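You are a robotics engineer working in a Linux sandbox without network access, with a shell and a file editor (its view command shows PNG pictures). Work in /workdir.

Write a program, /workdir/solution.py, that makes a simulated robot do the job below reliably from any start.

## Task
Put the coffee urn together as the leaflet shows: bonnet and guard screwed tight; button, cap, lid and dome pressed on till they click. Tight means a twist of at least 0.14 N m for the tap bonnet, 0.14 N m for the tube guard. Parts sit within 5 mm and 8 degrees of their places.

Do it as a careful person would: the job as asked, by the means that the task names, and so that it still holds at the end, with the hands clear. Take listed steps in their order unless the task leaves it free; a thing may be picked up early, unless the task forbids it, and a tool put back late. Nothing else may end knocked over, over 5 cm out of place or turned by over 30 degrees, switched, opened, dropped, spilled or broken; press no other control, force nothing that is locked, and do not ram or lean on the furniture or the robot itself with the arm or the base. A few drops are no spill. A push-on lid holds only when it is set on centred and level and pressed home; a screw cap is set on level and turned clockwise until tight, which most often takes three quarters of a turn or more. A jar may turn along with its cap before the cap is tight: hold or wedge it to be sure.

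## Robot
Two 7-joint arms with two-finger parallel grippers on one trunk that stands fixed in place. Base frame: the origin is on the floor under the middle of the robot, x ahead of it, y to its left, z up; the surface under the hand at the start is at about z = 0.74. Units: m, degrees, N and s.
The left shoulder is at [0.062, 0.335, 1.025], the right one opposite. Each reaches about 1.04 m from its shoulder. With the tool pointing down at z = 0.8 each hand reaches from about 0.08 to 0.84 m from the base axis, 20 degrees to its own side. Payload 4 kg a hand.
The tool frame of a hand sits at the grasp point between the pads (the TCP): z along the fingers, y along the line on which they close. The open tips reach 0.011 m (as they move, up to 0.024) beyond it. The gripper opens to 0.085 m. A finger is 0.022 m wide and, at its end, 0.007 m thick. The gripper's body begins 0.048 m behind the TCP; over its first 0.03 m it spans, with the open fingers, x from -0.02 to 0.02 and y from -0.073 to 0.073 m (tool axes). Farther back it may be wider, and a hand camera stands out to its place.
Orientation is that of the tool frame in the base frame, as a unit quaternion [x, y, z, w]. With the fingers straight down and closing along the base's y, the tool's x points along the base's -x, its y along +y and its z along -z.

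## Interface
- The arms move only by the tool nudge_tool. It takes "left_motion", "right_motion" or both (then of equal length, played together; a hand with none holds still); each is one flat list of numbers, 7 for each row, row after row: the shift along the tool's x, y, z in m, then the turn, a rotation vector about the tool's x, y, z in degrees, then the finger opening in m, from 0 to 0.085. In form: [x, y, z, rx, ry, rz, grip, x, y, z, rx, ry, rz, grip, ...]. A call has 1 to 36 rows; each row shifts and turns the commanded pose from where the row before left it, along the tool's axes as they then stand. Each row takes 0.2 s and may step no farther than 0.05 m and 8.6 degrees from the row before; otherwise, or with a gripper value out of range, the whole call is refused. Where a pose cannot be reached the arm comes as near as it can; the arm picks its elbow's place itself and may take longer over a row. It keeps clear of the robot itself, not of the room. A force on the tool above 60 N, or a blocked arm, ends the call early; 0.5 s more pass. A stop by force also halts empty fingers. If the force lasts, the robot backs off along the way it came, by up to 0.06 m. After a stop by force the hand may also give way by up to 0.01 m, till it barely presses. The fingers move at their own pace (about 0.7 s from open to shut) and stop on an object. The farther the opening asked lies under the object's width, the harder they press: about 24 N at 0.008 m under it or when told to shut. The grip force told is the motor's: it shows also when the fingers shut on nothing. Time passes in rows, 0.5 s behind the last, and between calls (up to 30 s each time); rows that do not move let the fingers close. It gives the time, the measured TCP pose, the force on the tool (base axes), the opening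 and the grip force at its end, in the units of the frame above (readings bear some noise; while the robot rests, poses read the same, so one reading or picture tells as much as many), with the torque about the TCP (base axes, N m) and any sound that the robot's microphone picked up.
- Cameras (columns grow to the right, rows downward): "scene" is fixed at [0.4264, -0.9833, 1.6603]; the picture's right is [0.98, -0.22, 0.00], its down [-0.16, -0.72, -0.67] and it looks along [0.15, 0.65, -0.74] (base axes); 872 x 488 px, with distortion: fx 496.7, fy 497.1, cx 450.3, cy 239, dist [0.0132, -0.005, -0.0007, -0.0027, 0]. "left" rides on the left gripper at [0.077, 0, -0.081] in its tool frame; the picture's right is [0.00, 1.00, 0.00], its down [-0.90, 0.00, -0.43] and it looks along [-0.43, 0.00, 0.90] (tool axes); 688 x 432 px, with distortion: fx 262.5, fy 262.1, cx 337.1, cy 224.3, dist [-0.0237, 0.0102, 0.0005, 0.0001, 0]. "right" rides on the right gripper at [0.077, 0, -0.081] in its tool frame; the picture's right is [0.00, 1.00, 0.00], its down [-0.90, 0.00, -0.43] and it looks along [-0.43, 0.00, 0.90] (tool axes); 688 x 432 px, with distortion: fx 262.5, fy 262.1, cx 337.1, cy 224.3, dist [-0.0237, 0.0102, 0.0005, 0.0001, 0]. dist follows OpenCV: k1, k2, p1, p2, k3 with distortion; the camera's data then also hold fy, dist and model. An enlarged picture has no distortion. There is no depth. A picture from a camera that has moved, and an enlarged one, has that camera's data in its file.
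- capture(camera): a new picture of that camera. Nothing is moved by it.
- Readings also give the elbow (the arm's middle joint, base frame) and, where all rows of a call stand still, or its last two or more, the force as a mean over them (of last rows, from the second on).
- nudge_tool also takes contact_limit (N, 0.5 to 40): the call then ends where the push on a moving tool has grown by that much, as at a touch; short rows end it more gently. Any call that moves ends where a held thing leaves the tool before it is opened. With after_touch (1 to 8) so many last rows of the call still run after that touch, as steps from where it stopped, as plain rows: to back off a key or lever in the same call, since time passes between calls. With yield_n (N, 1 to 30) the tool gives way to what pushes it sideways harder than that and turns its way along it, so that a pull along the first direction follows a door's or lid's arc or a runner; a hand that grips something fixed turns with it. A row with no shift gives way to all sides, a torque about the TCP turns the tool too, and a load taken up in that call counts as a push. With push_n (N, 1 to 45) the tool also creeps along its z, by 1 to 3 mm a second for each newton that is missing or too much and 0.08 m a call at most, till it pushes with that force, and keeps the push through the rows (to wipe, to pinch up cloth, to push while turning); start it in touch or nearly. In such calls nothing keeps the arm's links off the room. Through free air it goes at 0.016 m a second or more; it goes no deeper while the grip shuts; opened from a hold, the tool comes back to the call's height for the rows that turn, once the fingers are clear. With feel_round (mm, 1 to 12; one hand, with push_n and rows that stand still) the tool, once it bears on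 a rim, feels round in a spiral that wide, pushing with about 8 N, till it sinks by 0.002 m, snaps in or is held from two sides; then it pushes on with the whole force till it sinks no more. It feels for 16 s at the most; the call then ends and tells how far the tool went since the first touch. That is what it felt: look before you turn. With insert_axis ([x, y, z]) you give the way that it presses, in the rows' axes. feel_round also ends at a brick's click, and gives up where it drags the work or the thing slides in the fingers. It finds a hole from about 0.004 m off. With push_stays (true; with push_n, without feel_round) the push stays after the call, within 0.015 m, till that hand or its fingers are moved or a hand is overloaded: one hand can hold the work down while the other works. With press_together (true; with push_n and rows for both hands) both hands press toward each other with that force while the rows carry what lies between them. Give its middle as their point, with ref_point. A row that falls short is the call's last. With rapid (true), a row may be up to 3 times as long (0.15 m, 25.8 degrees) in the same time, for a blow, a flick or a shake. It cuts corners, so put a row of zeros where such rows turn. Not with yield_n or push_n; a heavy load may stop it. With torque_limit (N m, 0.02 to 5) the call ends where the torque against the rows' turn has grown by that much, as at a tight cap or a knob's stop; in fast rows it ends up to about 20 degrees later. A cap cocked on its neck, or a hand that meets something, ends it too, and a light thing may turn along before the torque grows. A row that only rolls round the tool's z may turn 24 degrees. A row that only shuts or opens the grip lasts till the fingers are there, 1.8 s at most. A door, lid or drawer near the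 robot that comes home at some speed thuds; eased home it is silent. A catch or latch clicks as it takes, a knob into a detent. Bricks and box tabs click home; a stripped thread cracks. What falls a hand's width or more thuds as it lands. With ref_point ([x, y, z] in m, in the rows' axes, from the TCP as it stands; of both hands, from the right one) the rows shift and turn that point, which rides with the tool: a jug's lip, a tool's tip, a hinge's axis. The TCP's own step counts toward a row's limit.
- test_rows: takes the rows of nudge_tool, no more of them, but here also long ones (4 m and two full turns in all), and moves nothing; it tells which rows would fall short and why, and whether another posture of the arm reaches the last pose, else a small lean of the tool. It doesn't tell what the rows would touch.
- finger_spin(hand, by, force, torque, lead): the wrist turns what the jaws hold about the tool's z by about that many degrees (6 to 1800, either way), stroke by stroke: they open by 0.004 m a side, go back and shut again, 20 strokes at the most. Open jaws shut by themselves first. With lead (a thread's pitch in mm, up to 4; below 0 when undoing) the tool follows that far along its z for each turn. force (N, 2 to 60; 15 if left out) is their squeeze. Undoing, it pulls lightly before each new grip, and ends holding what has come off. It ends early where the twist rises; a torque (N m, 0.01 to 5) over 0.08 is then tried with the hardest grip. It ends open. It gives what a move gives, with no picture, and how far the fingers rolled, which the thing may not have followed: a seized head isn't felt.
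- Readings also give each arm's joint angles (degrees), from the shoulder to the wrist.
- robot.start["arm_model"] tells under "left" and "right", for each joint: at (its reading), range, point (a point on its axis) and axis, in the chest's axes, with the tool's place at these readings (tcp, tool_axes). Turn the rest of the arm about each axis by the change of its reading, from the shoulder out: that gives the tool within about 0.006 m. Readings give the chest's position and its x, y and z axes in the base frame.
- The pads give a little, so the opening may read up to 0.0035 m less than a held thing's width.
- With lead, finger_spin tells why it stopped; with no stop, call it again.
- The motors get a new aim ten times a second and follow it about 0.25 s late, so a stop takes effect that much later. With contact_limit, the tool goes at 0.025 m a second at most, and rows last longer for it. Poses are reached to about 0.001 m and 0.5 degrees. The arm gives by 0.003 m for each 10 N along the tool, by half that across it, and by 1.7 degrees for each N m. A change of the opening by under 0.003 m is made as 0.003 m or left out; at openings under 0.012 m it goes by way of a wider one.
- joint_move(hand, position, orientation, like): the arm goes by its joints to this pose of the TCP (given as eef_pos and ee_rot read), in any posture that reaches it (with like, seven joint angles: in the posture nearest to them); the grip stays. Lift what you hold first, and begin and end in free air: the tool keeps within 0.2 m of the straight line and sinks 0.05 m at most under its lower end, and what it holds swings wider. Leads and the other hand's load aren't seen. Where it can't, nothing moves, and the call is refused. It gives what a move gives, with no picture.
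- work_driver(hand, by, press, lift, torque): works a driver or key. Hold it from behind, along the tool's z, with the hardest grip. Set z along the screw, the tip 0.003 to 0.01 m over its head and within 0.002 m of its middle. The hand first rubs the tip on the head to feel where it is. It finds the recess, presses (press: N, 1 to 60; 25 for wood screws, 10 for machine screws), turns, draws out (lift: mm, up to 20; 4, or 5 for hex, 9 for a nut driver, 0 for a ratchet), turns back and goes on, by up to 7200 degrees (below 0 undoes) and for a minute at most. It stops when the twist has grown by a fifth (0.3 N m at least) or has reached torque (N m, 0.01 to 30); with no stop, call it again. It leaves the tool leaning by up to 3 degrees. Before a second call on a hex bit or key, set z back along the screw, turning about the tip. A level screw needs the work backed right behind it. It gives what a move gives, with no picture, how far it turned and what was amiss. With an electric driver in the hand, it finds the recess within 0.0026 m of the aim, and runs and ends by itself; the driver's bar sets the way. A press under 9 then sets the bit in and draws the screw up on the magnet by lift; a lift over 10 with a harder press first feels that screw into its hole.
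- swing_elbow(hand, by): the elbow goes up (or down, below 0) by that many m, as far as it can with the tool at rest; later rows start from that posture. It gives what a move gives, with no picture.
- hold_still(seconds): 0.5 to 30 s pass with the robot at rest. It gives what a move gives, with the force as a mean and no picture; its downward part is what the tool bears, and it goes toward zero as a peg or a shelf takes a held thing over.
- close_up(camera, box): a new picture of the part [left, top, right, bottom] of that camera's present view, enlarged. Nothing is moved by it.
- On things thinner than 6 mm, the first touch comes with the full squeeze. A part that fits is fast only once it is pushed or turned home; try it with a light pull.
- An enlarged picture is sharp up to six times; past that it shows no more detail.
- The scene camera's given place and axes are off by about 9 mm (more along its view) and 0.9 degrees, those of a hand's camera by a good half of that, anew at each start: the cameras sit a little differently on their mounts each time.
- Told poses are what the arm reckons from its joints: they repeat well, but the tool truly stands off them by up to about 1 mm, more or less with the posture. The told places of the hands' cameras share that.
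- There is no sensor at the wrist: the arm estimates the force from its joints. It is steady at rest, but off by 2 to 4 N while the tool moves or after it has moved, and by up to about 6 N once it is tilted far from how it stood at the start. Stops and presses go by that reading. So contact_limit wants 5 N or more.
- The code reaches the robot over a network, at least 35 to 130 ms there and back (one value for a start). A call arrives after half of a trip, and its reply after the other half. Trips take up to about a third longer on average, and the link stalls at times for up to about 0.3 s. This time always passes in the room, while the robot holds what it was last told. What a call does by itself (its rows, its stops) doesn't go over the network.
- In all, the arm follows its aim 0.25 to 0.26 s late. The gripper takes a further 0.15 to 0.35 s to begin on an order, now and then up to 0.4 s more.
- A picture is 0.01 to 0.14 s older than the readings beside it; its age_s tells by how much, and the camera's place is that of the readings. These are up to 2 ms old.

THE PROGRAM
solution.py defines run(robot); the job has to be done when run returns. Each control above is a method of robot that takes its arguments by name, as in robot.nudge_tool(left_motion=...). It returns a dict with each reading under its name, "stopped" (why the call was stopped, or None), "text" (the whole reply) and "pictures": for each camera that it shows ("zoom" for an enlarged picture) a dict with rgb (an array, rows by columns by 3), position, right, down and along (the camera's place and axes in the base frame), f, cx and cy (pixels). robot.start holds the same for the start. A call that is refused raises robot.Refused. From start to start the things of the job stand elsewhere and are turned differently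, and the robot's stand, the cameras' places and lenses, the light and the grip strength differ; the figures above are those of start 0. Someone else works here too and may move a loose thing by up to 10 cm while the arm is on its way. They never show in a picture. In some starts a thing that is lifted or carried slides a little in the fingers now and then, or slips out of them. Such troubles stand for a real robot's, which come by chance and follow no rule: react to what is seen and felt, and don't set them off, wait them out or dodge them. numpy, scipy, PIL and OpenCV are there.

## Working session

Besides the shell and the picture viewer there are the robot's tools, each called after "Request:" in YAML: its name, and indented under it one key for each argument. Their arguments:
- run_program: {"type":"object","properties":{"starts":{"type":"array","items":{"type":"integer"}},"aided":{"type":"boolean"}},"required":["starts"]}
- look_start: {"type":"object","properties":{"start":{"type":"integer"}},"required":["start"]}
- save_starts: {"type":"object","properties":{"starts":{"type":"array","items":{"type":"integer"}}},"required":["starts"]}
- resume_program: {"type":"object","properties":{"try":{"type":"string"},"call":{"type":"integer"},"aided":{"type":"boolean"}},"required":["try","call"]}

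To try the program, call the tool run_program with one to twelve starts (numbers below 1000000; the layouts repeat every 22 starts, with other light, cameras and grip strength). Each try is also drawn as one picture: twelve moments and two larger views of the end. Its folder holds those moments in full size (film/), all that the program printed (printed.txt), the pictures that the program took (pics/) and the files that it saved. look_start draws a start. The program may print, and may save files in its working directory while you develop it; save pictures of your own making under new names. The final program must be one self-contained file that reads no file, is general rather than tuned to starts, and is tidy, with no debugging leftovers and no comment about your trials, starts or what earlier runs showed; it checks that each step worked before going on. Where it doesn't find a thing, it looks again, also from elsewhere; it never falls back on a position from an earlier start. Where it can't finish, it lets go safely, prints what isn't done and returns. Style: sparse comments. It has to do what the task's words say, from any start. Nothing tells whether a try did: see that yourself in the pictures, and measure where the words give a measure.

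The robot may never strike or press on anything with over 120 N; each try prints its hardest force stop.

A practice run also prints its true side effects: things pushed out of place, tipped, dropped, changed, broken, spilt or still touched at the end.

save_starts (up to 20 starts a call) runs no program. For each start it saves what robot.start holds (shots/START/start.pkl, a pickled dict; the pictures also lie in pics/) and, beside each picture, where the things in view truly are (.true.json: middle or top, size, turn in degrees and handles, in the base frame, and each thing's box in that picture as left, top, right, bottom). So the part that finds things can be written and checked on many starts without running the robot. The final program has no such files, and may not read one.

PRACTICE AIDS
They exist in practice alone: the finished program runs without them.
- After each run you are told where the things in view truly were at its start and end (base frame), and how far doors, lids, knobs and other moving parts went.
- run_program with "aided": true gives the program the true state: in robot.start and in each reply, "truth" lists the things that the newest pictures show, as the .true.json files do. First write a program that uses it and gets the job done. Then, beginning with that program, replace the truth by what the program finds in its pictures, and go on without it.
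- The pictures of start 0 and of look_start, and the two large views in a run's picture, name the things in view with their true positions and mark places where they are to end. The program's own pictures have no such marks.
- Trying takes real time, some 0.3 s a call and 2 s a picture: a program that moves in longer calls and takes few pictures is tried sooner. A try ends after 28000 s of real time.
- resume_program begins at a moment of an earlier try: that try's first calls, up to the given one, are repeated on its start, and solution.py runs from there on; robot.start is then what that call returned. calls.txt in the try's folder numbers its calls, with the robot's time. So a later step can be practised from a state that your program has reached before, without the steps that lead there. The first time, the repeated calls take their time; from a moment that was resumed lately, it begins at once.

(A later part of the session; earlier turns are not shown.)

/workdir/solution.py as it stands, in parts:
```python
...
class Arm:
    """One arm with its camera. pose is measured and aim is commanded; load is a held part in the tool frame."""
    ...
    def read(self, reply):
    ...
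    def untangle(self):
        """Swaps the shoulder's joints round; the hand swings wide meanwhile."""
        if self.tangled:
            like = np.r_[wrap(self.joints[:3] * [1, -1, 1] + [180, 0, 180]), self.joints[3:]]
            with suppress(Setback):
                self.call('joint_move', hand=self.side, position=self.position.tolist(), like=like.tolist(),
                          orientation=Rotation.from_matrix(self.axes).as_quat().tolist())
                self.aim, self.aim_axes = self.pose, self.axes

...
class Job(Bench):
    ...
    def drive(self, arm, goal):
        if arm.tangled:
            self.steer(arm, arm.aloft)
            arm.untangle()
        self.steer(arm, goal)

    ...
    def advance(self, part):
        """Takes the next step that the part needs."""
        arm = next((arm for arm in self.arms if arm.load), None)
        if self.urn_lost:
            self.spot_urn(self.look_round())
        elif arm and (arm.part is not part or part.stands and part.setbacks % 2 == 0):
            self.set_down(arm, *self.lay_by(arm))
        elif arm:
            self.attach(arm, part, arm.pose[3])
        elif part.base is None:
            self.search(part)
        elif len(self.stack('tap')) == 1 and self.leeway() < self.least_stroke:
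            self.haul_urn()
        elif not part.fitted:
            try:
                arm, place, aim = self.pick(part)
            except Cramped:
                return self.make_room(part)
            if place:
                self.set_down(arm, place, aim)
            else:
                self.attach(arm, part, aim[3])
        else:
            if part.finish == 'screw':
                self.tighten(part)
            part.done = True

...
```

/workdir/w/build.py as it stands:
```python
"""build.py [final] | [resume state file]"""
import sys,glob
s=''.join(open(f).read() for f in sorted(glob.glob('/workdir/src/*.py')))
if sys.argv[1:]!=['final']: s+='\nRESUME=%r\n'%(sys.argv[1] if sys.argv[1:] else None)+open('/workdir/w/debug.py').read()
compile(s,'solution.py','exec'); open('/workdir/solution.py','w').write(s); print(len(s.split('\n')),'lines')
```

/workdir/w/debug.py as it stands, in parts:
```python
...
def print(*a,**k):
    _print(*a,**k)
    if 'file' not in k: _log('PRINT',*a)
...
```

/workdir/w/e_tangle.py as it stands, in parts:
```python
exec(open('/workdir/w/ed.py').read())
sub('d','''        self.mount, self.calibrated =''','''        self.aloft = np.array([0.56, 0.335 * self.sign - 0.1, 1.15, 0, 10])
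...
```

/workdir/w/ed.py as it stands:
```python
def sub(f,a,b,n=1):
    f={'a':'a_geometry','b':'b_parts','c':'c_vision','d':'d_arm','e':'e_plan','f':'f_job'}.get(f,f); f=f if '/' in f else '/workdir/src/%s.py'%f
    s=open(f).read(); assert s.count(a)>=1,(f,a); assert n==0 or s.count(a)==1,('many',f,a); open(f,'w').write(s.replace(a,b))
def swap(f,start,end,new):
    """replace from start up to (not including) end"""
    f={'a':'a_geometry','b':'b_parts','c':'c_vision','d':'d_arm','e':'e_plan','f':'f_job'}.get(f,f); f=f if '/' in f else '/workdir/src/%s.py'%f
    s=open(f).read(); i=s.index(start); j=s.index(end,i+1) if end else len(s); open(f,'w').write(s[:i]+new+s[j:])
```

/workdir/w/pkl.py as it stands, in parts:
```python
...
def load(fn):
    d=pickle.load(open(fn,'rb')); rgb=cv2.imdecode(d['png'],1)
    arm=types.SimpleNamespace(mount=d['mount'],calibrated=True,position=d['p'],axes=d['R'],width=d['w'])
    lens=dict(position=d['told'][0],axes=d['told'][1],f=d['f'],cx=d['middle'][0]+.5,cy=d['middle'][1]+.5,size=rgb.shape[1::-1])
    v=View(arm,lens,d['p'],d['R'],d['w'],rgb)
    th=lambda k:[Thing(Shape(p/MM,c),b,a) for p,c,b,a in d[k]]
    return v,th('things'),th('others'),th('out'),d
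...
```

```bash
cd /workdir; cat > w/e_tangle2.py <<'E'
exec(open('/workdir/w/ed.py').read())
sub('f','''        if arm.tangled:
            self.steer''','''        if arm.tangled and not arm.load:
            self.steer''')
sub('f','''elif arm and (arm.part is not part or part.stands''','''elif arm and (arm.part is not part or arm.tangled or part.stands''')
sub('d','''Swaps the shoulder's joints round; the hand swings wide meanwhile.''','''Swaps the shoulder's joints round, which takes an empty hand and room for it to swing.''')
E
python3 w/e_tangle2.py; python3 w/build.py final; cat >> solution.py <<'E'

def run(robot):
    job = Job(robot)
    arm = job.arms[1]
    arm.opening = min(0.085, float(arm.width))
    f = Arm.call
    def call(self, control, **kw):
        try:
            r = f(self, control, **kw)
        except Setback as e:
            print('REFUSED', control, e); raise
        print(control, np.round(self.pose, 2), self.joints, r['stopped'], [l[:100] for l in r['text'].split('\n') if 'joint 1' in l or 'heard' in l])
        return r
    Arm.call = call
    print(arm.tangled, arm.pose, arm.joints)
    job.drive(arm, np.array([0.5, -0.15, 1.05, 0, -10]))
    print(arm.tangled, arm.pose)
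E
```

```text
1779 lines
```

Request:
resume_program:
  try: "047_start117"
  call: 220

```text
start 117: the program ran to its end; ended at 386 s after 6 calls; force stops 0; side effects: none; picture: runs/053_start117/film.png
truly, at the start (base frame, m): urn body middle [0.691, -0.149, 0.842], turned -93.0 degrees; tap plunger middle [0.578, -0.415, 0.765], turned 136.0 degrees; sight tube middle [0.605, -0.497, 0.787], turned -55.0 degrees; pump stem middle [0.504, -0.196, 0.804], turned -146.0 degrees; spacer sleeve middle [0.687, -0.341, 0.75], turned 5.0 degrees; coffee basket middle [0.748, 0.088, 0.76], turned -114.0 degrees; spreader plate middle [0.742, 0.275, 0.749], turned 47.0 degrees; tap bonnet middle [0.493, -0.377, 0.747], turned -151.0 degrees; tap button middle [0.444, -0.216, 0.749], turned 87.0 degrees; tube guard middle [0.451, -0.503, 0.752], turned 20.0 degrees; guard cap middle [0.696, -0.437, 0.747], turned -154.0 degrees; urn lid middle [0.495, 0.234, 0.76], turned -85.0 degrees; lid dome middle [0.623, 0.013, 0.754], turned 101.0 degrees; tube holder middle [0.605, -0.497, 0.751], turned -55.0 degrees
truly, at the end (base frame, m): urn body middle [0.69, -0.149, 0.842], turned -93.0 degrees; sight tube middle [0.632, -0.146, 0.878], turned -35.0 degrees; pump stem middle [0.504, -0.196, 0.804], turned -146.0 degrees; spacer sleeve middle [0.687, -0.341, 0.75], turned 5.0 degrees; coffee basket middle [0.748, 0.088, 0.76], turned -114.0 degrees; spreader plate middle [0.742, 0.275, 0.749], turned 47.0 degrees; tap bonnet middle [0.572, -0.142, 0.843], turned -110.0 degrees; tap button middle [0.571, -0.142, 0.867], turned 122.0 degrees; tube guard middle [0.474, -0.379, 0.752], turned -74.0 degrees; guard cap middle [0.696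, -0.437, 0.747], turned -154.0 degrees; urn lid middle [0.495, 0.234, 0.76], turned -85.0 degrees; lid dome middle [0.623, 0.013, 0.754], turned 101.0 degrees
True [  0.5203      -0.3673       0.8127      14.88920638 -29.82115451] [170.8 -57.  165.   68.8  18.9  85.6   6. ]
nudge_tool [ 0.56 -0.43  1.15  0.47  9.76] [137.8 -24.6 134.4  64.1  17.   88.    2.1] None []
joint_move [ 0.56 -0.43  1.15  0.69  9.76] [-36.4  25.4 -41.8  61.9  16.8  88.4   0.6] None []
nudge_tool [ 0.5  -0.15  1.05 -0.25 -9.98] [ -0.8  35.9 -41.3  64.2  16.8  95.5 -36.1] None []
swing_elbow [ 0.5  -0.15  1.05 -0.25 -9.98] [  9.4  31.9 -19.3  64.8   5.4  93.7 -27. ] None []
False [ 0.5009     -0.1511      1.0518     -0.2483088  -9.98461394]
```

Request:
run_program:
  starts: [62,66]

```text
start 62: the program ran to its end; ended at 21 s after 9 calls; force stops 0; side effects: none; picture: runs/054_start62/film.png
truly, at the start (base frame, m): urn body middle [0.63, -0.15, 0.842], turned -90.0 degrees; tap plunger middle [0.518, -0.45, 0.765], turned -5.0 degrees; sight tube middle [0.716, -0.397, 0.787], turned -117.0 degrees; pump stem middle [0.613, -0.369, 0.804], turned -93.0 degrees; spacer sleeve middle [0.754, -0.322, 0.75], turned 34.0 degrees; coffee basket middle [0.73, 0.061, 0.76], turned -173.0 degrees; spreader plate middle [0.759, 0.246, 0.749], turned -78.0 degrees; tap bonnet middle [0.597, -0.292, 0.747], turned -49.0 degrees; tap button middle [0.567, -0.541, 0.749], turned -140.0 degrees; tube guard middle [0.45, -0.514, 0.752], turned 153.0 degrees; guard cap middle [0.709, -0.507, 0.747], turned 149.0 degrees; urn lid middle [0.503, 0.104, 0.76], turned -31.0 degrees; lid dome middle [0.437, -0.247, 0.754], turned -5.0 degrees
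truly, at the end (base frame, m): urn body middle [0.63, -0.15, 0.842], turned -90.0 degrees; tap plunger middle [0.518, -0.45, 0.765], turned -5.0 degrees; sight tube middle [0.716, -0.397, 0.787], turned -117.0 degrees; pump stem middle [0.613, -0.369, 0.804], turned -93.0 degrees; spacer sleeve middle [0.754, -0.322, 0.75], turned 34.0 degrees; coffee basket middle [0.73, 0.061, 0.76], turned -173.0 degrees; spreader plate middle [0.759, 0.246, 0.749], turned -78.0 degrees; tap bonnet middle [0.597, -0.292, 0.747], turned -49.0 degrees; tap button middle [0.567, -0.541, 0.749], turned -140.0 degrees; tube guard middle [0.45, -0.514, 0.752], turned 153.0 degrees; guard cap middle [0.709, -0.507, 0.747], turned 149.0 degrees; urn lid middle [0.503, 0.104, 0.76], turned -31.0 degrees; lid dome middle [0.437, -0.247, 0.754], turned -5.0 degrees; tube holder middle [0.716, -0.397, 0.751], turned -117.0 degrees
True [ 4.31000000e-01 -3.31400000e-01  1.09840000e+00  1.79885409e+02
 -1.14591406e-01] [119.6 -33.3  82.2  89.8  33.1  94.4 143.8]
nudge_tool [  0.46  -0.36   1.11 134.97   2.36] [124.5 -28.9  99.6  80.3  26.4  94.9 113.5] None []
swing_elbow [  0.46  -0.36   1.11 135.08   2.36] [143.8 -15.6 141.6  79.8   8.   89.4 133.6] None []
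nudge_tool [ 0.5  -0.38  1.12 90.    4.87] [142.3 -20.1 142.7  71.9   7.2  92.   92.3] None []
nudge_tool [ 0.53 -0.41  1.14 45.02  7.5 ] [140.9 -21.6 143.9  67.8   6.7  89.8  50.8] None []
nudge_tool [ 0.56 -0.44  1.15 -0.26  9.87] [143.3 -22.4 145.2  64.3  12.   86.9   5.3] None []
joint_move [ 0.56 -0.44  1.15 -0.15  9.76] [-31.4  23.5 -31.9  62.2  12.2  87.7   3.2] None []
nudge_tool [ 0.5  -0.15  1.05 -0.1  -9.87] [  3.1  34.1 -32.9  64.7  12.5  94.3 -32.7] None []
False [ 0.5004     -0.1496      1.0502     -0.10433976 -9.86985889]

start 66: the program ran to its end; ended at 22 s after 9 calls; force stops 0; side effects: none; picture: runs/054_start66/film.png
truly, at the start (base frame, m): urn body middle [0.642, -0.22, 0.842], turned 96.0 degrees; tap plunger middle [0.48, 0.033, 0.765], turned -32.0 degrees; sight tube middle [0.741, -0.58, 0.787], turned -103.0 degrees; pump stem middle [0.544, -0.442, 0.804], turned 113.0 degrees; spacer sleeve middle [0.525, -0.592, 0.75], turned 69.0 degrees; coffee basket middle [0.711, 0.007, 0.76], turned -75.0 degrees; spreader plate middle [0.751, 0.188, 0.749], turned 33.0 degrees; tap bonnet middle [0.659, -0.413, 0.747], turned -20.0 degrees; tap button middle [0.518, -0.501, 0.749], turned 1.0 degrees; tube guard middle [0.429, -0.183, 0.752], turned 114.0 degrees; guard cap middle [0.425, -0.385, 0.747], turned 116.0 degrees; urn lid middle [0.51, 0.166, 0.76], turned 10.0 degrees; lid dome middle [0.531, -0.017, 0.754], turned 85.0 degrees
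truly, at the end (base frame, m): urn body middle [0.642, -0.22, 0.842], turned 96.0 degrees; tap plunger middle [0.48, 0.033, 0.765], turned -32.0 degrees; sight tube middle [0.741, -0.58, 0.787], turned -103.0 degrees; pump stem middle [0.544, -0.442, 0.804], turned 113.0 degrees; spacer sleeve middle [0.525, -0.592, 0.75], turned 69.0 degrees; coffee basket middle [0.711, 0.007, 0.76], turned -75.0 degrees; spreader plate middle [0.751, 0.188, 0.749], turned 33.0 degrees; tap bonnet middle [0.659, -0.413, 0.747], turned -20.0 degrees; tap button middle [0.518, -0.501, 0.749], turned 1.0 degrees; tube guard middle [0.429, -0.183, 0.752], turned 114.0 degrees; guard cap middle [0.425, -0.385, 0.747], turned 116.0 degrees; urn lid middle [0.51, 0.166, 0.76], turned 10.0 degrees; lid dome middle [0.531, -0.017, 0.754], turned 85.0 degrees
True [  0.3851  -0.2516   1.111  180.       0.    ] [126.  -32.1  73.5  93.2  30.8  95.9 128.2]
nudge_tool [  0.43  -0.3    1.12 135.07   2.71] [124.3 -27.5  89.9  84.8  24.9  95.1 102.9] None []
swing_elbow [  0.43  -0.3    1.12 135.07   2.56] [140.5 -11.2 130.6  84.4   6.2  89.7 125.6] None []
nudge_tool [ 0.47 -0.34  1.13 89.92  5.02] [142.9 -15.9 140.2  76.4   5.1  91.1  88.5] None []
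nudge_tool [ 0.52 -0.39  1.14 45.02  7.75] [141.9 -18.9 144.5  70.4   4.9  89.1  49.7] None []
nudge_tool [ 0.56 -0.44  1.15 -0.24  9.98] [143.  -22.3 145.   64.4  11.8  86.9   5.4] None []
joint_move [ 0.56 -0.44  1.15  0.1   9.76] [-32.1  23.4 -32.4  62.2  11.9  87.7   3.6] None []
nudge_tool [ 0.5  -0.15  1.05 -0.35 -9.76] [  2.7  34.1 -33.3  64.7  12.6  94.  -32.9] None []
False [ 0.5021     -0.1498      1.05       -0.35240642 -9.75602305]
```

```bash
cd /workdir; python3 w/build.py final; cp solution.py w/final_v3.py; awk 'length>120' solution.py; python3 -c "import ast;ast.parse(open('solution.py').read())"; grep -n "truth\|pickle\|open(" solution.py
```

```text
1779 lines
```

Request:
run_program:
  starts: [119,120,121,122,123,124,125,126]

```text
start 119: the program ran to its end; ended at 877 s after 520 calls; force stops 0; side effects: none; picture: runs/055_start119/film.png
truly, at the start (base frame, m): urn body middle [0.577, -0.069, 0.842], turned -91.0 degrees; tap plunger middle [0.562, -0.28, 0.765], turned 13.0 degrees; sight tube middle [0.712, -0.381, 0.787], turned -99.0 degrees; pump stem middle [0.541, -0.232, 0.804], turned 98.0 degrees; spacer sleeve middle [0.554, -0.362, 0.75], turned -168.0 degrees; coffee basket middle [0.718, 0.155, 0.76], turned 89.0 degrees; spreader plate middle [0.654, 0.317, 0.749], turned 38.0 degrees; tap bonnet middle [0.426, -0.297, 0.747], turned -70.0 degrees; tap button middle [0.443, -0.35, 0.749], turned 10.0 degrees; tube guard middle [0.492, -0.477, 0.752], turned -56.0 degrees; guard cap middle [0.628, -0.326, 0.747], turned 20.0 degrees; urn lid middle [0.428, 0.271, 0.76], turned 52.0 degrees; lid dome middle [0.398, 0.072, 0.754], turned -94.0 degrees; tube holder middle [0.712, -0.381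, 0.751], turned -99.0 degrees
truly, at the end (base frame, m): urn body middle [0.572, -0.07, 0.842], turned -93.0 degrees; tap plunger middle [0.453, -0.064, 0.843], turned 71.0 degrees; sight tube middle [0.513, -0.068, 0.878], turned -96.0 degrees; pump stem middle [0.625, -0.074, 0.872], turned 66.0 degrees; spacer sleeve middle [0.625, -0.074, 0.871], turned -142.0 degrees; coffee basket middle [0.625, -0.074, 0.901], turned 114.0 degrees; spreader plate middle [0.625, -0.074, 0.93], turned -57.0 degrees; tap bonnet middle [0.453, -0.064, 0.843], turned -41.0 degrees; tap button middle [0.453, -0.064, 0.867], turned 51.0 degrees; tube guard middle [0.513, -0.067, 0.88], turned 149.0 degrees; guard cap middle [0.513, -0.067, 0.924], turned 49.0 degrees; urn lid middle [0.625, -0.073, 0.958], turned 101.0 degrees; lid dome middle [0.625, -0.073, 0.983], turned 165.0 degrees
Trying again: the button is not where it was.
The urn is together.

start 120: the program ran to its end; ended at 897 s after 581 calls; force stops 0; side effects: none; picture: runs/055_start120/film.png
truly, at the start (base frame, m): urn body middle [0.638, -0.055, 0.842], turned 92.0 degrees; tap plunger middle [0.475, -0.459, 0.765], turned -60.0 degrees; sight tube middle [0.616, -0.309, 0.787], turned -123.0 degrees; pump stem middle [0.567, -0.212, 0.804], turned -30.0 degrees; spacer sleeve middle [0.693, -0.238, 0.75], turned 69.0 degrees; coffee basket middle [0.856, 0.152, 0.76], turned -6.0 degrees; spreader plate middle [0.779, 0.396, 0.749], turned -36.0 degrees; tap bonnet middle [0.445, -0.36, 0.747], turned 153.0 degrees; tap button middle [0.792, -0.482, 0.749], turned -81.0 degrees; tube guard middle [0.656, -0.417, 0.752], turned 86.0 degrees; guard cap middle [0.588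, -0.535, 0.747], turned -85.0 degrees; urn lid middle [0.508, 0.225, 0.76], turned 46.0 degrees; lid dome middle [0.416, -0.008, 0.754], turned 56.0 degrees; tube holder middle [0.616, -0.309, 0.751], turned -123.0 degrees
truly, at the end (base frame, m): urn body middle [0.646, -0.053, 0.842], turned 92.0 degrees; sight tube middle [0.704, -0.05, 0.878], turned -161.0 degrees; pump stem middle [0.593, -0.055, 0.872], turned -47.0 degrees; coffee basket middle [0.593, -0.055, 0.901], turned -29.0 degrees; spreader plate middle [0.592, -0.055, 0.93], turned -77.0 degrees; tap bonnet middle [0.764, -0.049, 0.843], turned -91.0 degrees; tap button middle [0.764, -0.048, 0.867], turned -92.0 degrees; tube guard middle [0.704, -0.051, 0.88], turned 158.0 degrees; guard cap middle [0.704, -0.051, 0.924], turned -100.0 degrees; urn lid middle [0.592, -0.055, 0.958], turned 114.0 degrees; lid dome middle [0.592, -0.055, 0.983], turned 41.0 degrees; tube holder middle [0.616, -0.309, 0.751], turned -123.0 degrees
Trying again: the button is not where it was.
The urn is together.

start 121: the program ran to its end; ended at 885 s after 557 calls; force stops 0; side effects: none; picture: runs/055_start121/film.png
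truly, at the start (base frame, m): urn body middle [0.63, -0.2, 0.842], turned -90.0 degrees; tap plunger middle [0.453, -0.048, 0.765], turned -1.0 degrees; sight tube middle [0.673, -0.476, 0.787], turned -104.0 degrees; pump stem middle [0.516, -0.402, 0.804], turned -66.0 degrees; spacer sleeve middle [0.411, -0.519, 0.75], turned -166.0 degrees; coffee basket middle [0.78, -0.01, 0.76], turned -106.0 degrees; spreader plate middle [0.754, 0.174, 0.749], turned -143.0 degrees; tap bonnet middle [0.6, -0.523, 0.747], turned 112.0 degrees; tap button middle [0.524, -0.559, 0.749], turned -53.0 degrees; tube guard middle [0.597, -0.368, 0.752], turned 112.0 degrees; guard cap middle [0.538, -0.671, 0.747], turned 144.0 degrees; urn lid middle [0.555, 0.185, 0.76], turned -79.0 degrees; lid dome middle [0.452, -0.332, 0.754], turned 56.0 degrees; tube holder middle [0.673, -0.476, 0.751], turned -104.0 degrees; leaflet middle [0.847, -0.6, 0.873], turned -82.0 degrees
truly, at the end (base frame, m): urn body middle [0.627, -0.201, 0.842], turned -93.0 degrees; tap plunger middle [0.508, -0.195, 0.843], turned -8.0 degrees; sight tube middle [0.568, -0.198, 0.878], turned -92.0 degrees; pump stem middle [0.68, -0.204, 0.872], turned -106.0 degrees; coffee basket middle [0.68, -0.203, 0.901], turned -117.0 degrees; spreader plate middle [0.68, -0.203, 0.93], turned 50.0 degrees; tap bonnet middle [0.508, -0.195, 0.843], turned 161.0 degrees; tap button middle [0.508, -0.195, 0.867], turned -11.0 degrees; tube guard middle [0.568, -0.198, 0.88], turned 16.0 degrees; guard cap middle [0.568, -0.198, 0.924], turned -165.0 degrees; urn lid middle [0.68, -0.203, 0.958], turned -114.0 degrees; lid dome middle [0.68, -0.203, 0.983], turned 172.0 degrees; tube holder middle [0.673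, -0.476, 0.751], turned -104.0 degrees
The urn is together.

start 122: the program ran to its end; ended at 826 s after 515 calls; force stops 0; side effects: none; picture: runs/055_start122/film.png
truly, at the start (base frame, m): urn body middle [0.657, -0.13, 0.842], turned -86.0 degrees; tap plunger middle [0.532, -0.468, 0.765], turned -112.0 degrees; sight tube middle [0.689, -0.427, 0.787], turned -94.0 degrees; pump stem middle [0.709, -0.311, 0.804], turned 4.0 degrees; spacer sleeve middle [0.437, -0.364, 0.75], turned -106.0 degrees; coffee basket middle [0.717, 0.135, 0.76], turned -22.0 degrees; spreader plate middle [0.823, 0.312, 0.749], turned -120.0 degrees; tap bonnet middle [0.528, 0.038, 0.747], turned 177.0 degrees; tap button middle [0.463, -0.538, 0.749], turned 6.0 degrees; tube guard middle [0.536, -0.34, 0.752], turned 134.0 degrees; guard cap middle [0.598, -0.489, 0.747], turned -19.0 degrees; urn lid middle [0.519, 0.294, 0.76], turned -143.0 degrees; lid dome middle [0.461, -0.112, 0.754], turned -127.0 degrees; tube holder middle [0.689, -0.427, 0.751], turned -94.0 degrees; leaflet middle [0.863, -0.468, 0.873], turned -91.0 degrees
truly, at the end (base frame, m): urn body middle [0.652, -0.131, 0.842], turned -87.0 degrees; sight tube middle [0.594, -0.135, 0.878], turned -79.0 degrees; pump stem middle [0.706, -0.128, 0.872], turned -9.0 degrees; spacer sleeve middle [0.706, -0.128, 0.871], turned 14.0 degrees; coffee basket middle [0.706, -0.128, 0.901], turned -41.0 degrees; spreader plate middle [0.706, -0.128, 0.93], turned 165.0 degrees; tap bonnet middle [0.534, -0.138, 0.843], turned 179.0 degrees; tap button middle [0.534, -0.138, 0.867], turned 56.0 degrees; tube guard middle [0.594, -0.134, 0.88], turned 128.0 degrees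; guard cap middle [0.594, -0.134, 0.924], turned 18.0 degrees; urn lid middle [0.706, -0.128, 0.958], turned 156.0 degrees; lid dome middle [0.706, -0.128, 0.983], turned -49.0 degrees
The urn is together.

start 123: the program ran to its end; ended at 1054 s after 651 calls; force stops 0; side effects: none; picture: runs/055_start123/film.png
truly, at the start (base frame, m): urn body middle [0.667, -0.174, 0.842], turned -170.0 degrees; tap plunger middle [0.403, -0.562, 0.765], turned -106.0 degrees; sight tube middle [0.605, -0.477, 0.787], turned -65.0 degrees; pump stem middle [0.698, -0.409, 0.804], turned 19.0 degrees; spacer sleeve middle [0.423, -0.234, 0.75], turned -29.0 degrees; coffee basket middle [0.746, 0.085, 0.76], turned -83.0 degrees; spreader plate middle [0.724, 0.296, 0.749], turned 112.0 degrees; tap bonnet middle [0.577, -0.357, 0.747], turned -17.0 degrees; tap button middle [0.692, -0.476, 0.749], turned -159.0 degrees; tube guard middle [0.486, -0.4, 0.752], turned 18.0 degrees; guard cap middle [0.47, -0.271, 0.747], turned 90.0 degrees; urn lid middle [0.484, 0.149, 0.76], turned -126.0 degrees; lid dome middle [0.42, -0.028, 0.754], turned -164.0 degrees; tube holder middle [0.605, -0.477, 0.751], turned -65.0 degrees
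truly, at the end (base frame, m): urn body middle [0.653, -0.154, 0.842], turned -170.0 degrees; sight tube middle [0.642, -0.096, 0.878], turned 38.0 degrees; pump stem middle [0.663, -0.207, 0.872], turned 37.0 degrees; spacer sleeve middle [0.664, -0.207, 0.871], turned -115.0 degrees; coffee basket middle [0.663, -0.207, 0.901], turned -117.0 degrees; spreader plate middle [0.662, -0.207, 0.93], turned 81.0 degrees; tap bonnet middle [0.632, -0.037, 0.843], turned 61.0 degrees; tap button middle [0.631, -0.038, 0.867], turned -89.0 degrees; tube guard middle [0.642, -0.096, 0.88], turned 117.0 degrees; guard cap middle [0.642, -0.096, 0.924], turned -115.0 degrees; urn lid middle [0.662, -0.206, 0.958], turned -161.0 degrees; lid dome middle [0.662, -0.206, 0.983], turned 78.0 degrees; tube holder middle [0.604, -0.476, 0.751], turned -65.0 degrees
Trying again: the fingers missed the guard.
Trying again: the urn is not where it was.
The urn is together.

start 124: the program ran to its end; ended at 1069 s after 677 calls; force stops 0; side effects: urn tube on the floor; picture: runs/055_start124/film.png
truly, at the start (base frame, m): urn body middle [0.589, -0.233, 0.842], turned 178.0 degrees; tap plunger middle [0.602, -0.416, 0.765], turned -31.0 degrees; sight tube middle [0.51, -0.411, 0.787], turned -78.0 degrees; pump stem middle [0.37, -0.376, 0.804], turned -133.0 degrees; spacer sleeve middle [0.618, -0.53, 0.75], turned -44.0 degrees; coffee basket middle [0.795, -0.042, 0.76], turned 98.0 degrees; spreader plate middle [0.831, 0.195, 0.749], turned -57.0 degrees; tap bonnet middle [0.677, -0.408, 0.747], turned -74.0 degrees; tap button middle [0.383, -0.232, 0.749], turned -16.0 degrees; tube guard middle [0.596, -0.604, 0.752], turned 91.0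 degrees; guard cap middle [0.507, -0.551, 0.747], turned -113.0 degrees; urn lid middle [0.492, 0.179, 0.76], turned -105.0 degrees; lid dome middle [0.482, 0.015, 0.754], turned 110.0 degrees; tube holder middle [0.51, -0.411, 0.751], turned -78.0 degrees
truly, at the end (base frame, m): urn body middle [0.587, -0.232, 0.842], turned 177.0 degrees; sight tube middle [0.332, -0.149, 0.005], turned -44.0 degrees; pump stem middle [0.37, -0.376, 0.804], turned -133.0 degrees; spacer sleeve middle [0.618, -0.53, 0.75], turned -44.0 degrees; coffee basket middle [0.795, -0.042, 0.76], turned 98.0 degrees; spreader plate middle [0.831, 0.195, 0.749], turned -57.0 degrees; tap bonnet middle [0.594, -0.114, 0.843], turned -7.0 degrees; tap button middle [0.594, -0.113, 0.867], turned -26.0 degrees; tube guard middle [0.596, -0.604, 0.752], turned 91.0 degrees; guard cap middle [0.507, -0.551, 0.747], turned -113.0 degrees; urn lid middle [0.492, 0.179, 0.76], turned -105.0 degrees; lid dome middle [0.482, 0.015, 0.754], turned 110.0 degrees; tube holder middle [0.51, -0.411, 0.751], turned -78.0 degrees
Trying again: the sight tube slipped out of the fingers.
Trying again: no hand can get at the sight tube.
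Trying again: the sight tube is not to be seen.
Trying again: the sight tube is not where it was.
Trying again: the sight tube is not to be seen.
Trying again: the sight tube is not to be seen.
Trying again: no hand can get at the sight tube.
Trying again: the sight tube is not where it was.
Trying again: the sight tube is not to be seen.
Trying again: the sight tube is not where it was.
Trying again: the sight tube is not to be seen.
Trying again: the sight tube is not to be seen.
Stopping: the sight tube could not be fitted.
Not done: sight tube, guard, cap, stem, sleeve, basket, spreader, lid, dome.

start 125: the program ran to its end; ended at 912 s after 546 calls; force stops 0; side effects: none; picture: runs/055_start125/film.png
truly, at the start (base frame, m): urn body middle [0.646, -0.146, 0.842], turned -91.0 degrees; tap plunger middle [0.437, -0.199, 0.765], turned -66.0 degrees; sight tube middle [0.568, -0.392, 0.787], turned -72.0 degrees; pump stem middle [0.587, -0.314, 0.804], turned -164.0 degrees; spacer sleeve middle [0.48, -0.449, 0.75], turned -36.0 degrees; coffee basket middle [0.528, 0.061, 0.76], turned -123.0 degrees; spreader plate middle [0.726, 0.262, 0.749], turned 100.0 degrees; tap bonnet middle [0.697, -0.555, 0.747], turned -20.0 degrees; tap button middle [0.721, -0.373, 0.749], turned 123.0 degrees; tube guard middle [0.437, -0.282, 0.752], turned 115.0 degrees; guard cap middle [0.369, -0.15, 0.747], turned 125.0 degrees; urn lid middle [0.486, 0.299, 0.76], turned 103.0 degrees; lid dome middle [0.392, 0.001, 0.754], turned -155.0 degrees; tube holder middle [0.568, -0.392, 0.751], turned -72.0 degrees
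truly, at the end (base frame, m): urn body middle [0.643, -0.15, 0.842], turned -92.0 degrees; tap plunger middle [0.524, -0.146, 0.843], turned -34.0 degrees; sight tube middle [0.584, -0.148, 0.878], turned -60.0 degrees; pump stem middle [0.696, -0.152, 0.872], turned -90.0 degrees; spacer sleeve middle [0.696, -0.151, 0.871], turned 92.0 degrees; coffee basket middle [0.695, -0.152, 0.901], turned -178.0 degrees; spreader plate middle [0.695, -0.151, 0.93], turned 11.0 degrees; tap bonnet middle [0.524, -0.146, 0.843], turned -23.0 degrees; tap button middle [0.524, -0.146, 0.867], turned 148.0 degrees; tube guard middle [0.584, -0.148, 0.88], turned 113.0 degrees; guard cap middle [0.584, -0.148, 0.924], turned 114.0 degrees; urn lid middle [0.696, -0.151, 0.958], turned 84.0 degrees; lid dome middle [0.696, -0.151, 0.983], turned 86.0 degrees; tube holder middle [0.568, -0.392, 0.751], turned -72.0 degrees
The urn is together.

start 126: the program ran to its end; ended at 876 s after 554 calls; force stops 0; side effects: none; picture: runs/055_start126/film.png
truly, at the start (base frame, m): urn body middle [0.612, -0.005, 0.842], turned -89.0 degrees; tap plunger middle [0.661, -0.313, 0.765], turned 174.0 degrees; sight tube middle [0.6, -0.33, 0.787], turned -69.0 degrees; pump stem middle [0.775, -0.167, 0.804], turned 67.0 degrees; spacer sleeve middle [0.448, -0.306, 0.75], turned 75.0 degrees; coffee basket middle [0.664, 0.204, 0.76], turned -11.0 degrees; spreader plate middle [0.765, 0.405, 0.749], turned -101.0 degrees; tap bonnet middle [0.528, -0.33, 0.747], turned 10.0 degrees; tap button middle [0.694, -0.157, 0.749], turned 67.0 degrees; tube guard middle [0.414, -0.181, 0.752], turned 39.0 degrees; guard cap middle [0.758, -0.266, 0.747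], turned -118.0 degrees; urn lid middle [0.553, 0.406, 0.76], turned 48.0 degrees; lid dome middle [0.544, 0.166, 0.754], turned 128.0 degrees; tube holder middle [0.6, -0.33, 0.751], turned -69.0 degrees
truly, at the end (base frame, m): urn body middle [0.611, -0.01, 0.842], turned -91.0 degrees; tap plunger middle [0.492, -0.008, 0.843], turned -153.0 degrees; sight tube middle [0.552, -0.009, 0.878], turned -67.0 degrees; spacer sleeve middle [0.664, -0.011, 0.871], turned -149.0 degrees; coffee basket middle [0.665, -0.011, 0.901], turned 32.0 degrees; spreader plate middle [0.664, -0.01, 0.93], turned -140.0 degrees; tap bonnet middle [0.492, -0.008, 0.843], turned 47.0 degrees; tap button middle [0.492, -0.008, 0.867], turned -159.0 degrees; tube guard middle [0.552, -0.009, 0.88], turned 131.0 degrees; guard cap middle [0.552, -0.009, 0.924], turned -90.0 degrees; urn lid middle [0.664, -0.01, 0.958], turned -65.0 degrees; lid dome middle [0.664, -0.01, 0.983], turned -167.0 degrees; tube holder middle [0.601, -0.33, 0.751], turned -69.0 degrees
The urn is together.
```

View /workdir/runs/055_start124/film.png

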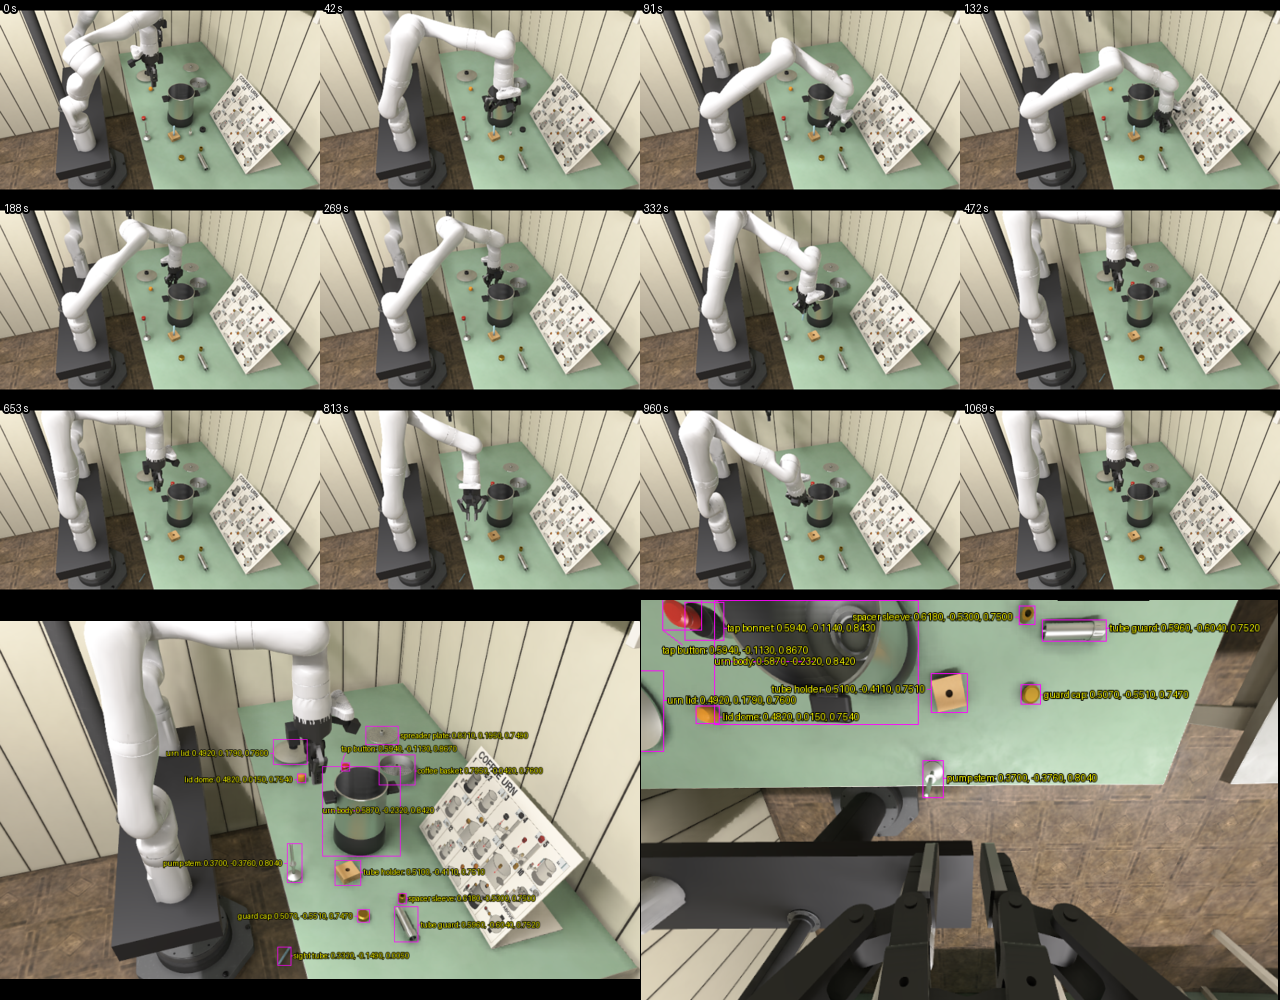

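```bash
cd /workdir; cat w/sheet.py; grep -n "close_up" runs/055_start124/calls.txt | awk '{printf "%s(%s) ", $1,$2}' | sed 's/[0-9]*://g' | cut -c1-1500; ls runs/055_start124/pics | head -5; ls runs/055_start124/pics | wc -l
```

```text
import sys,glob,cv2,numpy as np,os
run=sys.argv[1]; a,b=(int(x) for x in sys.argv[2:4]); cols=int(sys.argv[4]) if len(sys.argv)>4 else 8
fs=[f for f in sorted(glob.glob(f'/workdir/runs/{run}/pics/*_zoom.png')) if a<=int(os.path.basename(f)[:3])<=b]
W=1600//cols; H=W*432//688
ims=[]
for f in fs:
    im=cv2.resize(cv2.imread(f),(W,H),interpolation=cv2.INTER_AREA); cv2.putText(im,os.path.basename(f)[:3],(2,14),0,0.5,(0,255,255),1); ims.append(im)
ims+=[np.zeros((H,W,3),np.uint8)]*(-len(ims)%cols)
cv2.imwrite('/workdir/w/m1.png',np.vstack([np.hstack(ims[i:i+cols]) for i in range(0,len(ims),cols)]))
3(0.2) 4(0.2) 14(24.1) 17(27.2) 19(29.0) 23(33.7) 28(41.7) 32(47.3) 34(49.5) 37(53.1) 42(79.9) 56(101.2) 57(101.9) 65(113.7) 70(120.8) 83(141.6) 84(142.3) 100(161.0) 104(166.1) 156(280.7) 158(281.6) 162(286.8) 170(299.6) 171(300.2) 185(315.3) 190(322.2) 201(338.7) 204(341.6) 208(346.5) 209(347.2) 210(347.3) 215(354.8) 218(358.5) 220(360.1) 225(367.0) 232(377.2) 236(382.5) 238(384.8) 241(387.9) 242(403.6) 243(403.6) 248(411.4) 251(414.9) 253(416.9) 256(420.1) 262(428.3) 266(433.8) 268(436.1) 272(441.5) 273(447.9) 274(447.9) 280(456.6) 283(459.4) 285(461.2) 290(468.9) 296(478.5) 300(483.9) 302(486.9) 305(491.2) 309(505.3) 315(516.8) 318(520.3) 321(523.9) 322(524.6) 323(524.7) 327(531.2) 330(534.8) 332(537.0) 336(543.1) 342(551.4) 345(555.8) 347(557.8) 349(560.5) 354(573.8) 357(577.4) 360(581.0) 361(581.9) 362(581.9) 367(589.1) 370(592.7) 372(594.3) 376(600.4) 381(607.8) 384(612.3) 386(614.3) 390(619.2) 395(634.0) 398(637.6) 401(641.1) 402(641.9) 403(642.0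) 407(647.4) 409(649.7) 411(651.7) 415(657.1) 422(667.1) 426(673.1) 428(675.6) 431(680.1) 432(694.5) 433(694.6) 438(702.6) 440(704.8) 442(706.9) 447(713.2) 452(721.2) 455(725.7) 457(727.9) 460(731.3) 465(748.9) 468(753.5) 471(756.5) 475(761.2) 476(761.6) 477(761.7) 481(768.9) 483(771.2) 485(773.2) 489(779.1) 495(788.5) 498(792.9) 500(795.1) 503(798.2) 508(812.6) 511(815.5) 514(819.7) 515(820.2) 516(820.3) 520(827.3) 523(830.5) 525(832.5) 528(836.5) 533(843.9) 536(848.0) 538(850.1) 541(854.4) 547(871.6) 548(872.6) 549(872.6) 555
000_left.json
000_left.png
000_right.json
000_right.png
000_scene.json
356
```

```bash
cd /workdir; sed -n 183,212p runs/055_start124/calls.txt | tr '\n' ';'; ls runs/055_start124/pics | grep png | sed -n 1,200p | tr '\n' ' ' | cut -c1-1800
```

```text
183 314.5 s nudge_tool;184 315.3 s nudge_tool;185 315.3 s close_up;186 317.7 s nudge_tool;187 319.1 s nudge_tool;188 320.6 s nudge_tool;189 322.2 s nudge_tool;190 322.2 s close_up;191 323.7 s nudge_tool;192 324.6 s nudge_tool;193 327.2 s nudge_tool;194 328.3 s nudge_tool;195 329.7 s nudge_tool;196 331.9 s nudge_tool;197 334.0 s nudge_tool;198 335.5 s nudge_tool;199 337.1 s nudge_tool;200 338.7 s nudge_tool;201 338.7 s close_up;202 340.1 s nudge_tool;203 341.5 s nudge_tool;204 341.6 s close_up;205 343.1 s nudge_tool;206 344.7 s nudge_tool;207 346.5 s nudge_tool;208 346.5 s close_up;209 347.2 s close_up;210 347.3 s close_up;211 349.1 s nudge_tool;212 350.8 s nudge_tool;000_left.png 000_right.png 000_scene.png 001_left.png 002_right.png 003_zoom.png 004_zoom.png 017_zoom.png 020_zoom.png 022_zoom.png 027_zoom.png 034_zoom.png 039_zoom.png 041_zoom.png 045_zoom.png 052_zoom.png 069_zoom.png 070_zoom.png 080_zoom.png 086_zoom.png 102_zoom.png 103_zoom.png 121_zoom.png 126_zoom.png 186_zoom.png 188_zoom.png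 193_zoom.png 202_zoom.png 203_zoom.png 217_zoom.png 223_zoom.png 235_zoom.png 238_zoom.png 242_zoom.png 243_zoom.png 244_zoom.png 250_zoom.png 253_zoom.png 255_zoom.png 260_zoom.png 268_zoom.png 272_zoom.png 274_zoom.png 277_zoom.png 278_zoom.png 280_zoom.png 285_zoom.png 288_zoom.png 290_zoom.png 293_zoom.png 300_zoom.png 304_zoom.png 306_zoom.png 310_zoom.png 311_zoom.png 313_zoom.png 319_zoom.png 322_zoom.png 324_zoom.png 329_zoom.png 336_zoom.png 340_zoom.png 342_zoom.png 345_zoom.png 350_zoom.png 356_zoom.png 359_zoom.png 362_zoom.png 363_zoom.png 364_zoom.png 369_zoom.png 372_zoom.png 374_zoom.png 378_zoom.png 384_zoom.png 387_zoom.png 390_zoom.png 392_zoom.png 397_zoom.png 400_zoom.png 403_zoom.png 404_zoom.png 405_zoom.png 411_zoom.png 414_zoom.png 416_zoom.png 420_zoom.png 425_zoom.png 428_zoom.png 430_zoom.png 435_zoom.png 440_zoom.png 443_zoom.png 446_zoom.png 447_zoom.png 448_zoom.png 452_zoom.png 454_zoom.png 456_zoom.png 461_zoom.png 468_zoom.png 472_zoom.png 474_zoom.png 477_zoom.png 478_zoom.png 480_zoom.png 485_zoom.png 487_zoom.png 489_zoom.png 494_zoom.png 499_zoom.png 502_zoom.png 504_zoom.png 508_zoom.png 513_zoom.png 516_zoom.png 519_zoom.png 523_zoom.png 524_zoom.png 525_zoom.png 529_zoom.png 532_zoom.png 534_zoom.png 538_zoom.png 544_zoom.png 547_zoom.png 549_zoom.png 552_zoom.png 558_zoom.png 561_zoom.png 564_zoom.png 565_zoom.png 566_zoom.png 570_zoom.png 573_zoom.png 575_zoom.png 578_zoom.png 583_zoom.png 586
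```

```bash
cd /workdir; python3 w/sheet.py 055_start124 217 260 3; python3 - <<'E'
import json
for n in (217,223,235,238,242):
    print(n,json.load(open(f'/workdir/runs/055_start124/pics/{n}_zoom.json')).get('position'))
E
```

```text
217 [0.6769, -0.0809, 0.9921]
223 [0.5188, -0.4875, 0.9594]
235 [0.3974, -0.2189, 1.0901]
238 [0.4429, -0.2976, 1.1007]
242 [0.4135, -0.3787, 1.0898]
```

View /workdir/w/m1.png

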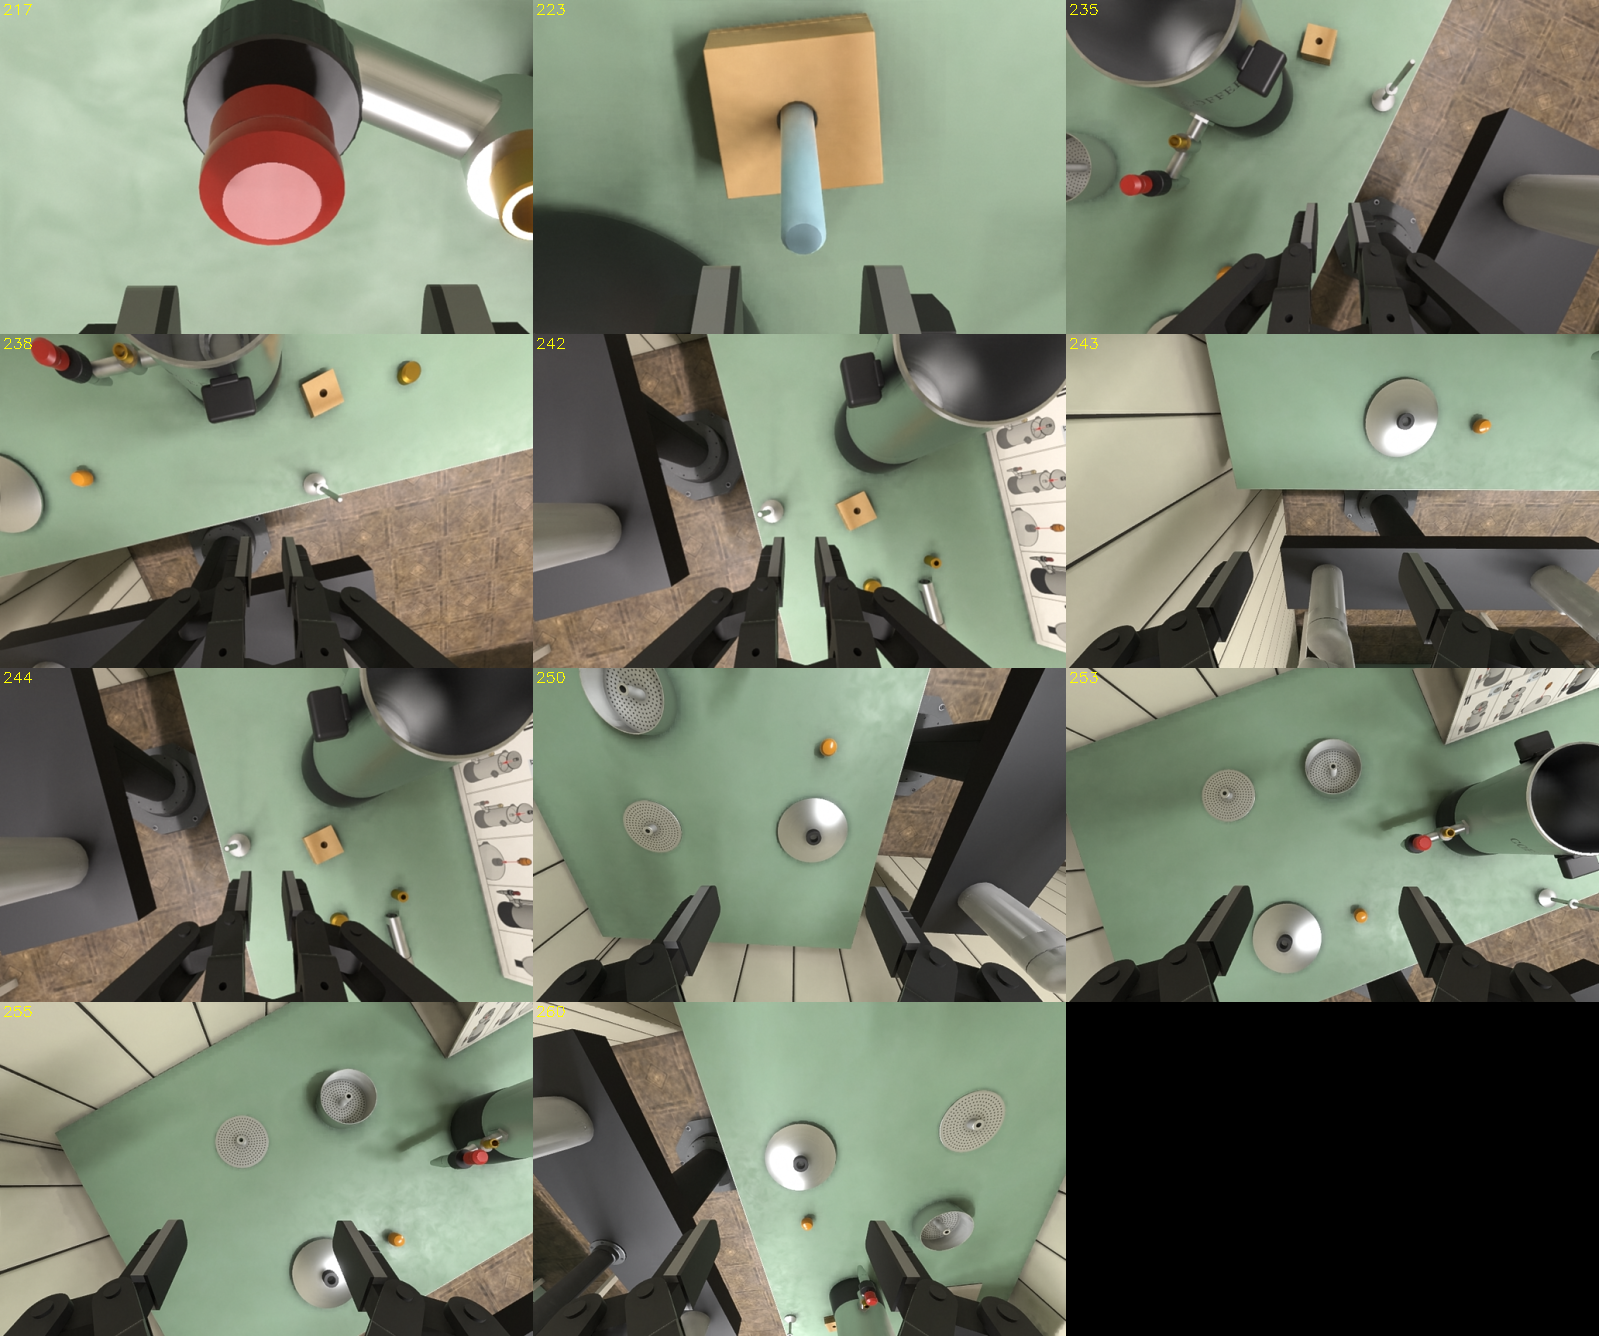

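```bash
cd /workdir; cat w/exp_drop.py; grep -h -A14 "DROP" runs/046_start104/log.txt | cut -c1-200 | head -50; grep -c "slipped" runs/0*/printed.txt | awk -F: '$2>0' | tr '\n' ' ' | sed 's/runs.//g; s/.printed.txt//g'
```

```text
import random as _r
_r.seed(_time.time())
_D=dict(done=set(),left=None)
_tu=Job.take_up
def _take(j,arm,part,height):
    _D['left']=None
    if part.name not in _D['done']:
        _D['done'].add(part.name)
        if _r.random()<0.6: _D['left']=_r.randint(4,15)
    return _tu(j,arm,part,height)
Job.take_up=_take
_fo=Arm.follow
def _follow(a,poses,**k):
    if a.load and _D['left'] is not None and not k:
        n=_D['left']
        if n<=len(poses):
            _D['left']=None; _fo(a,poses[:n]); _log('FORCE drop',a.part.name,_mm(a.position)); o=a.opening; a.grip(a.width+0.006); a.grip(o)
            return False
        _D['left']-=len(poses)
    return _fo(a,poses,**k)
Arm.follow=_follow
017_start4:1 021_start15:1 021_start6:1 022_start16:1 023_start16:2 023_start26:1 024_start25:1 024_start29:1 024_start33:1 025_start29:1 025_start36:1 025_start37:2 025_start38:1 026_start44:1 026_start47:1 026_start49:4 027_start40:2 027_start49:2 027_start52:1 032_start56:6 032_start57:4 032_start58:4 032_start59:1 032_start60:11 032_start61:2 032_start62:4 032_start63:1 033_start66:3 033_start68:1 033_start69:1 034_start74:2 034_start76:2 034_start77:1 036_start80:2 036_start85:2 036_start89:1 037_start92:2 037_start93:1 038_start20:4 038_start42:1 038_start43:1 039_start100:7 039_start101:8 039_start102:3 039_start108:8 039_start96:4 039_start97:13 039_start98:5 039_start99:8 040_start102:4 044_start96:1 045_start96:1 046_start103:1 046_start104:9 046_start105:2 046_start106:10 046_start107:6 046_start109:12 046_start110:3 046_start87:8 047_start114:1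 047_start117:2 055_start124:1 
```

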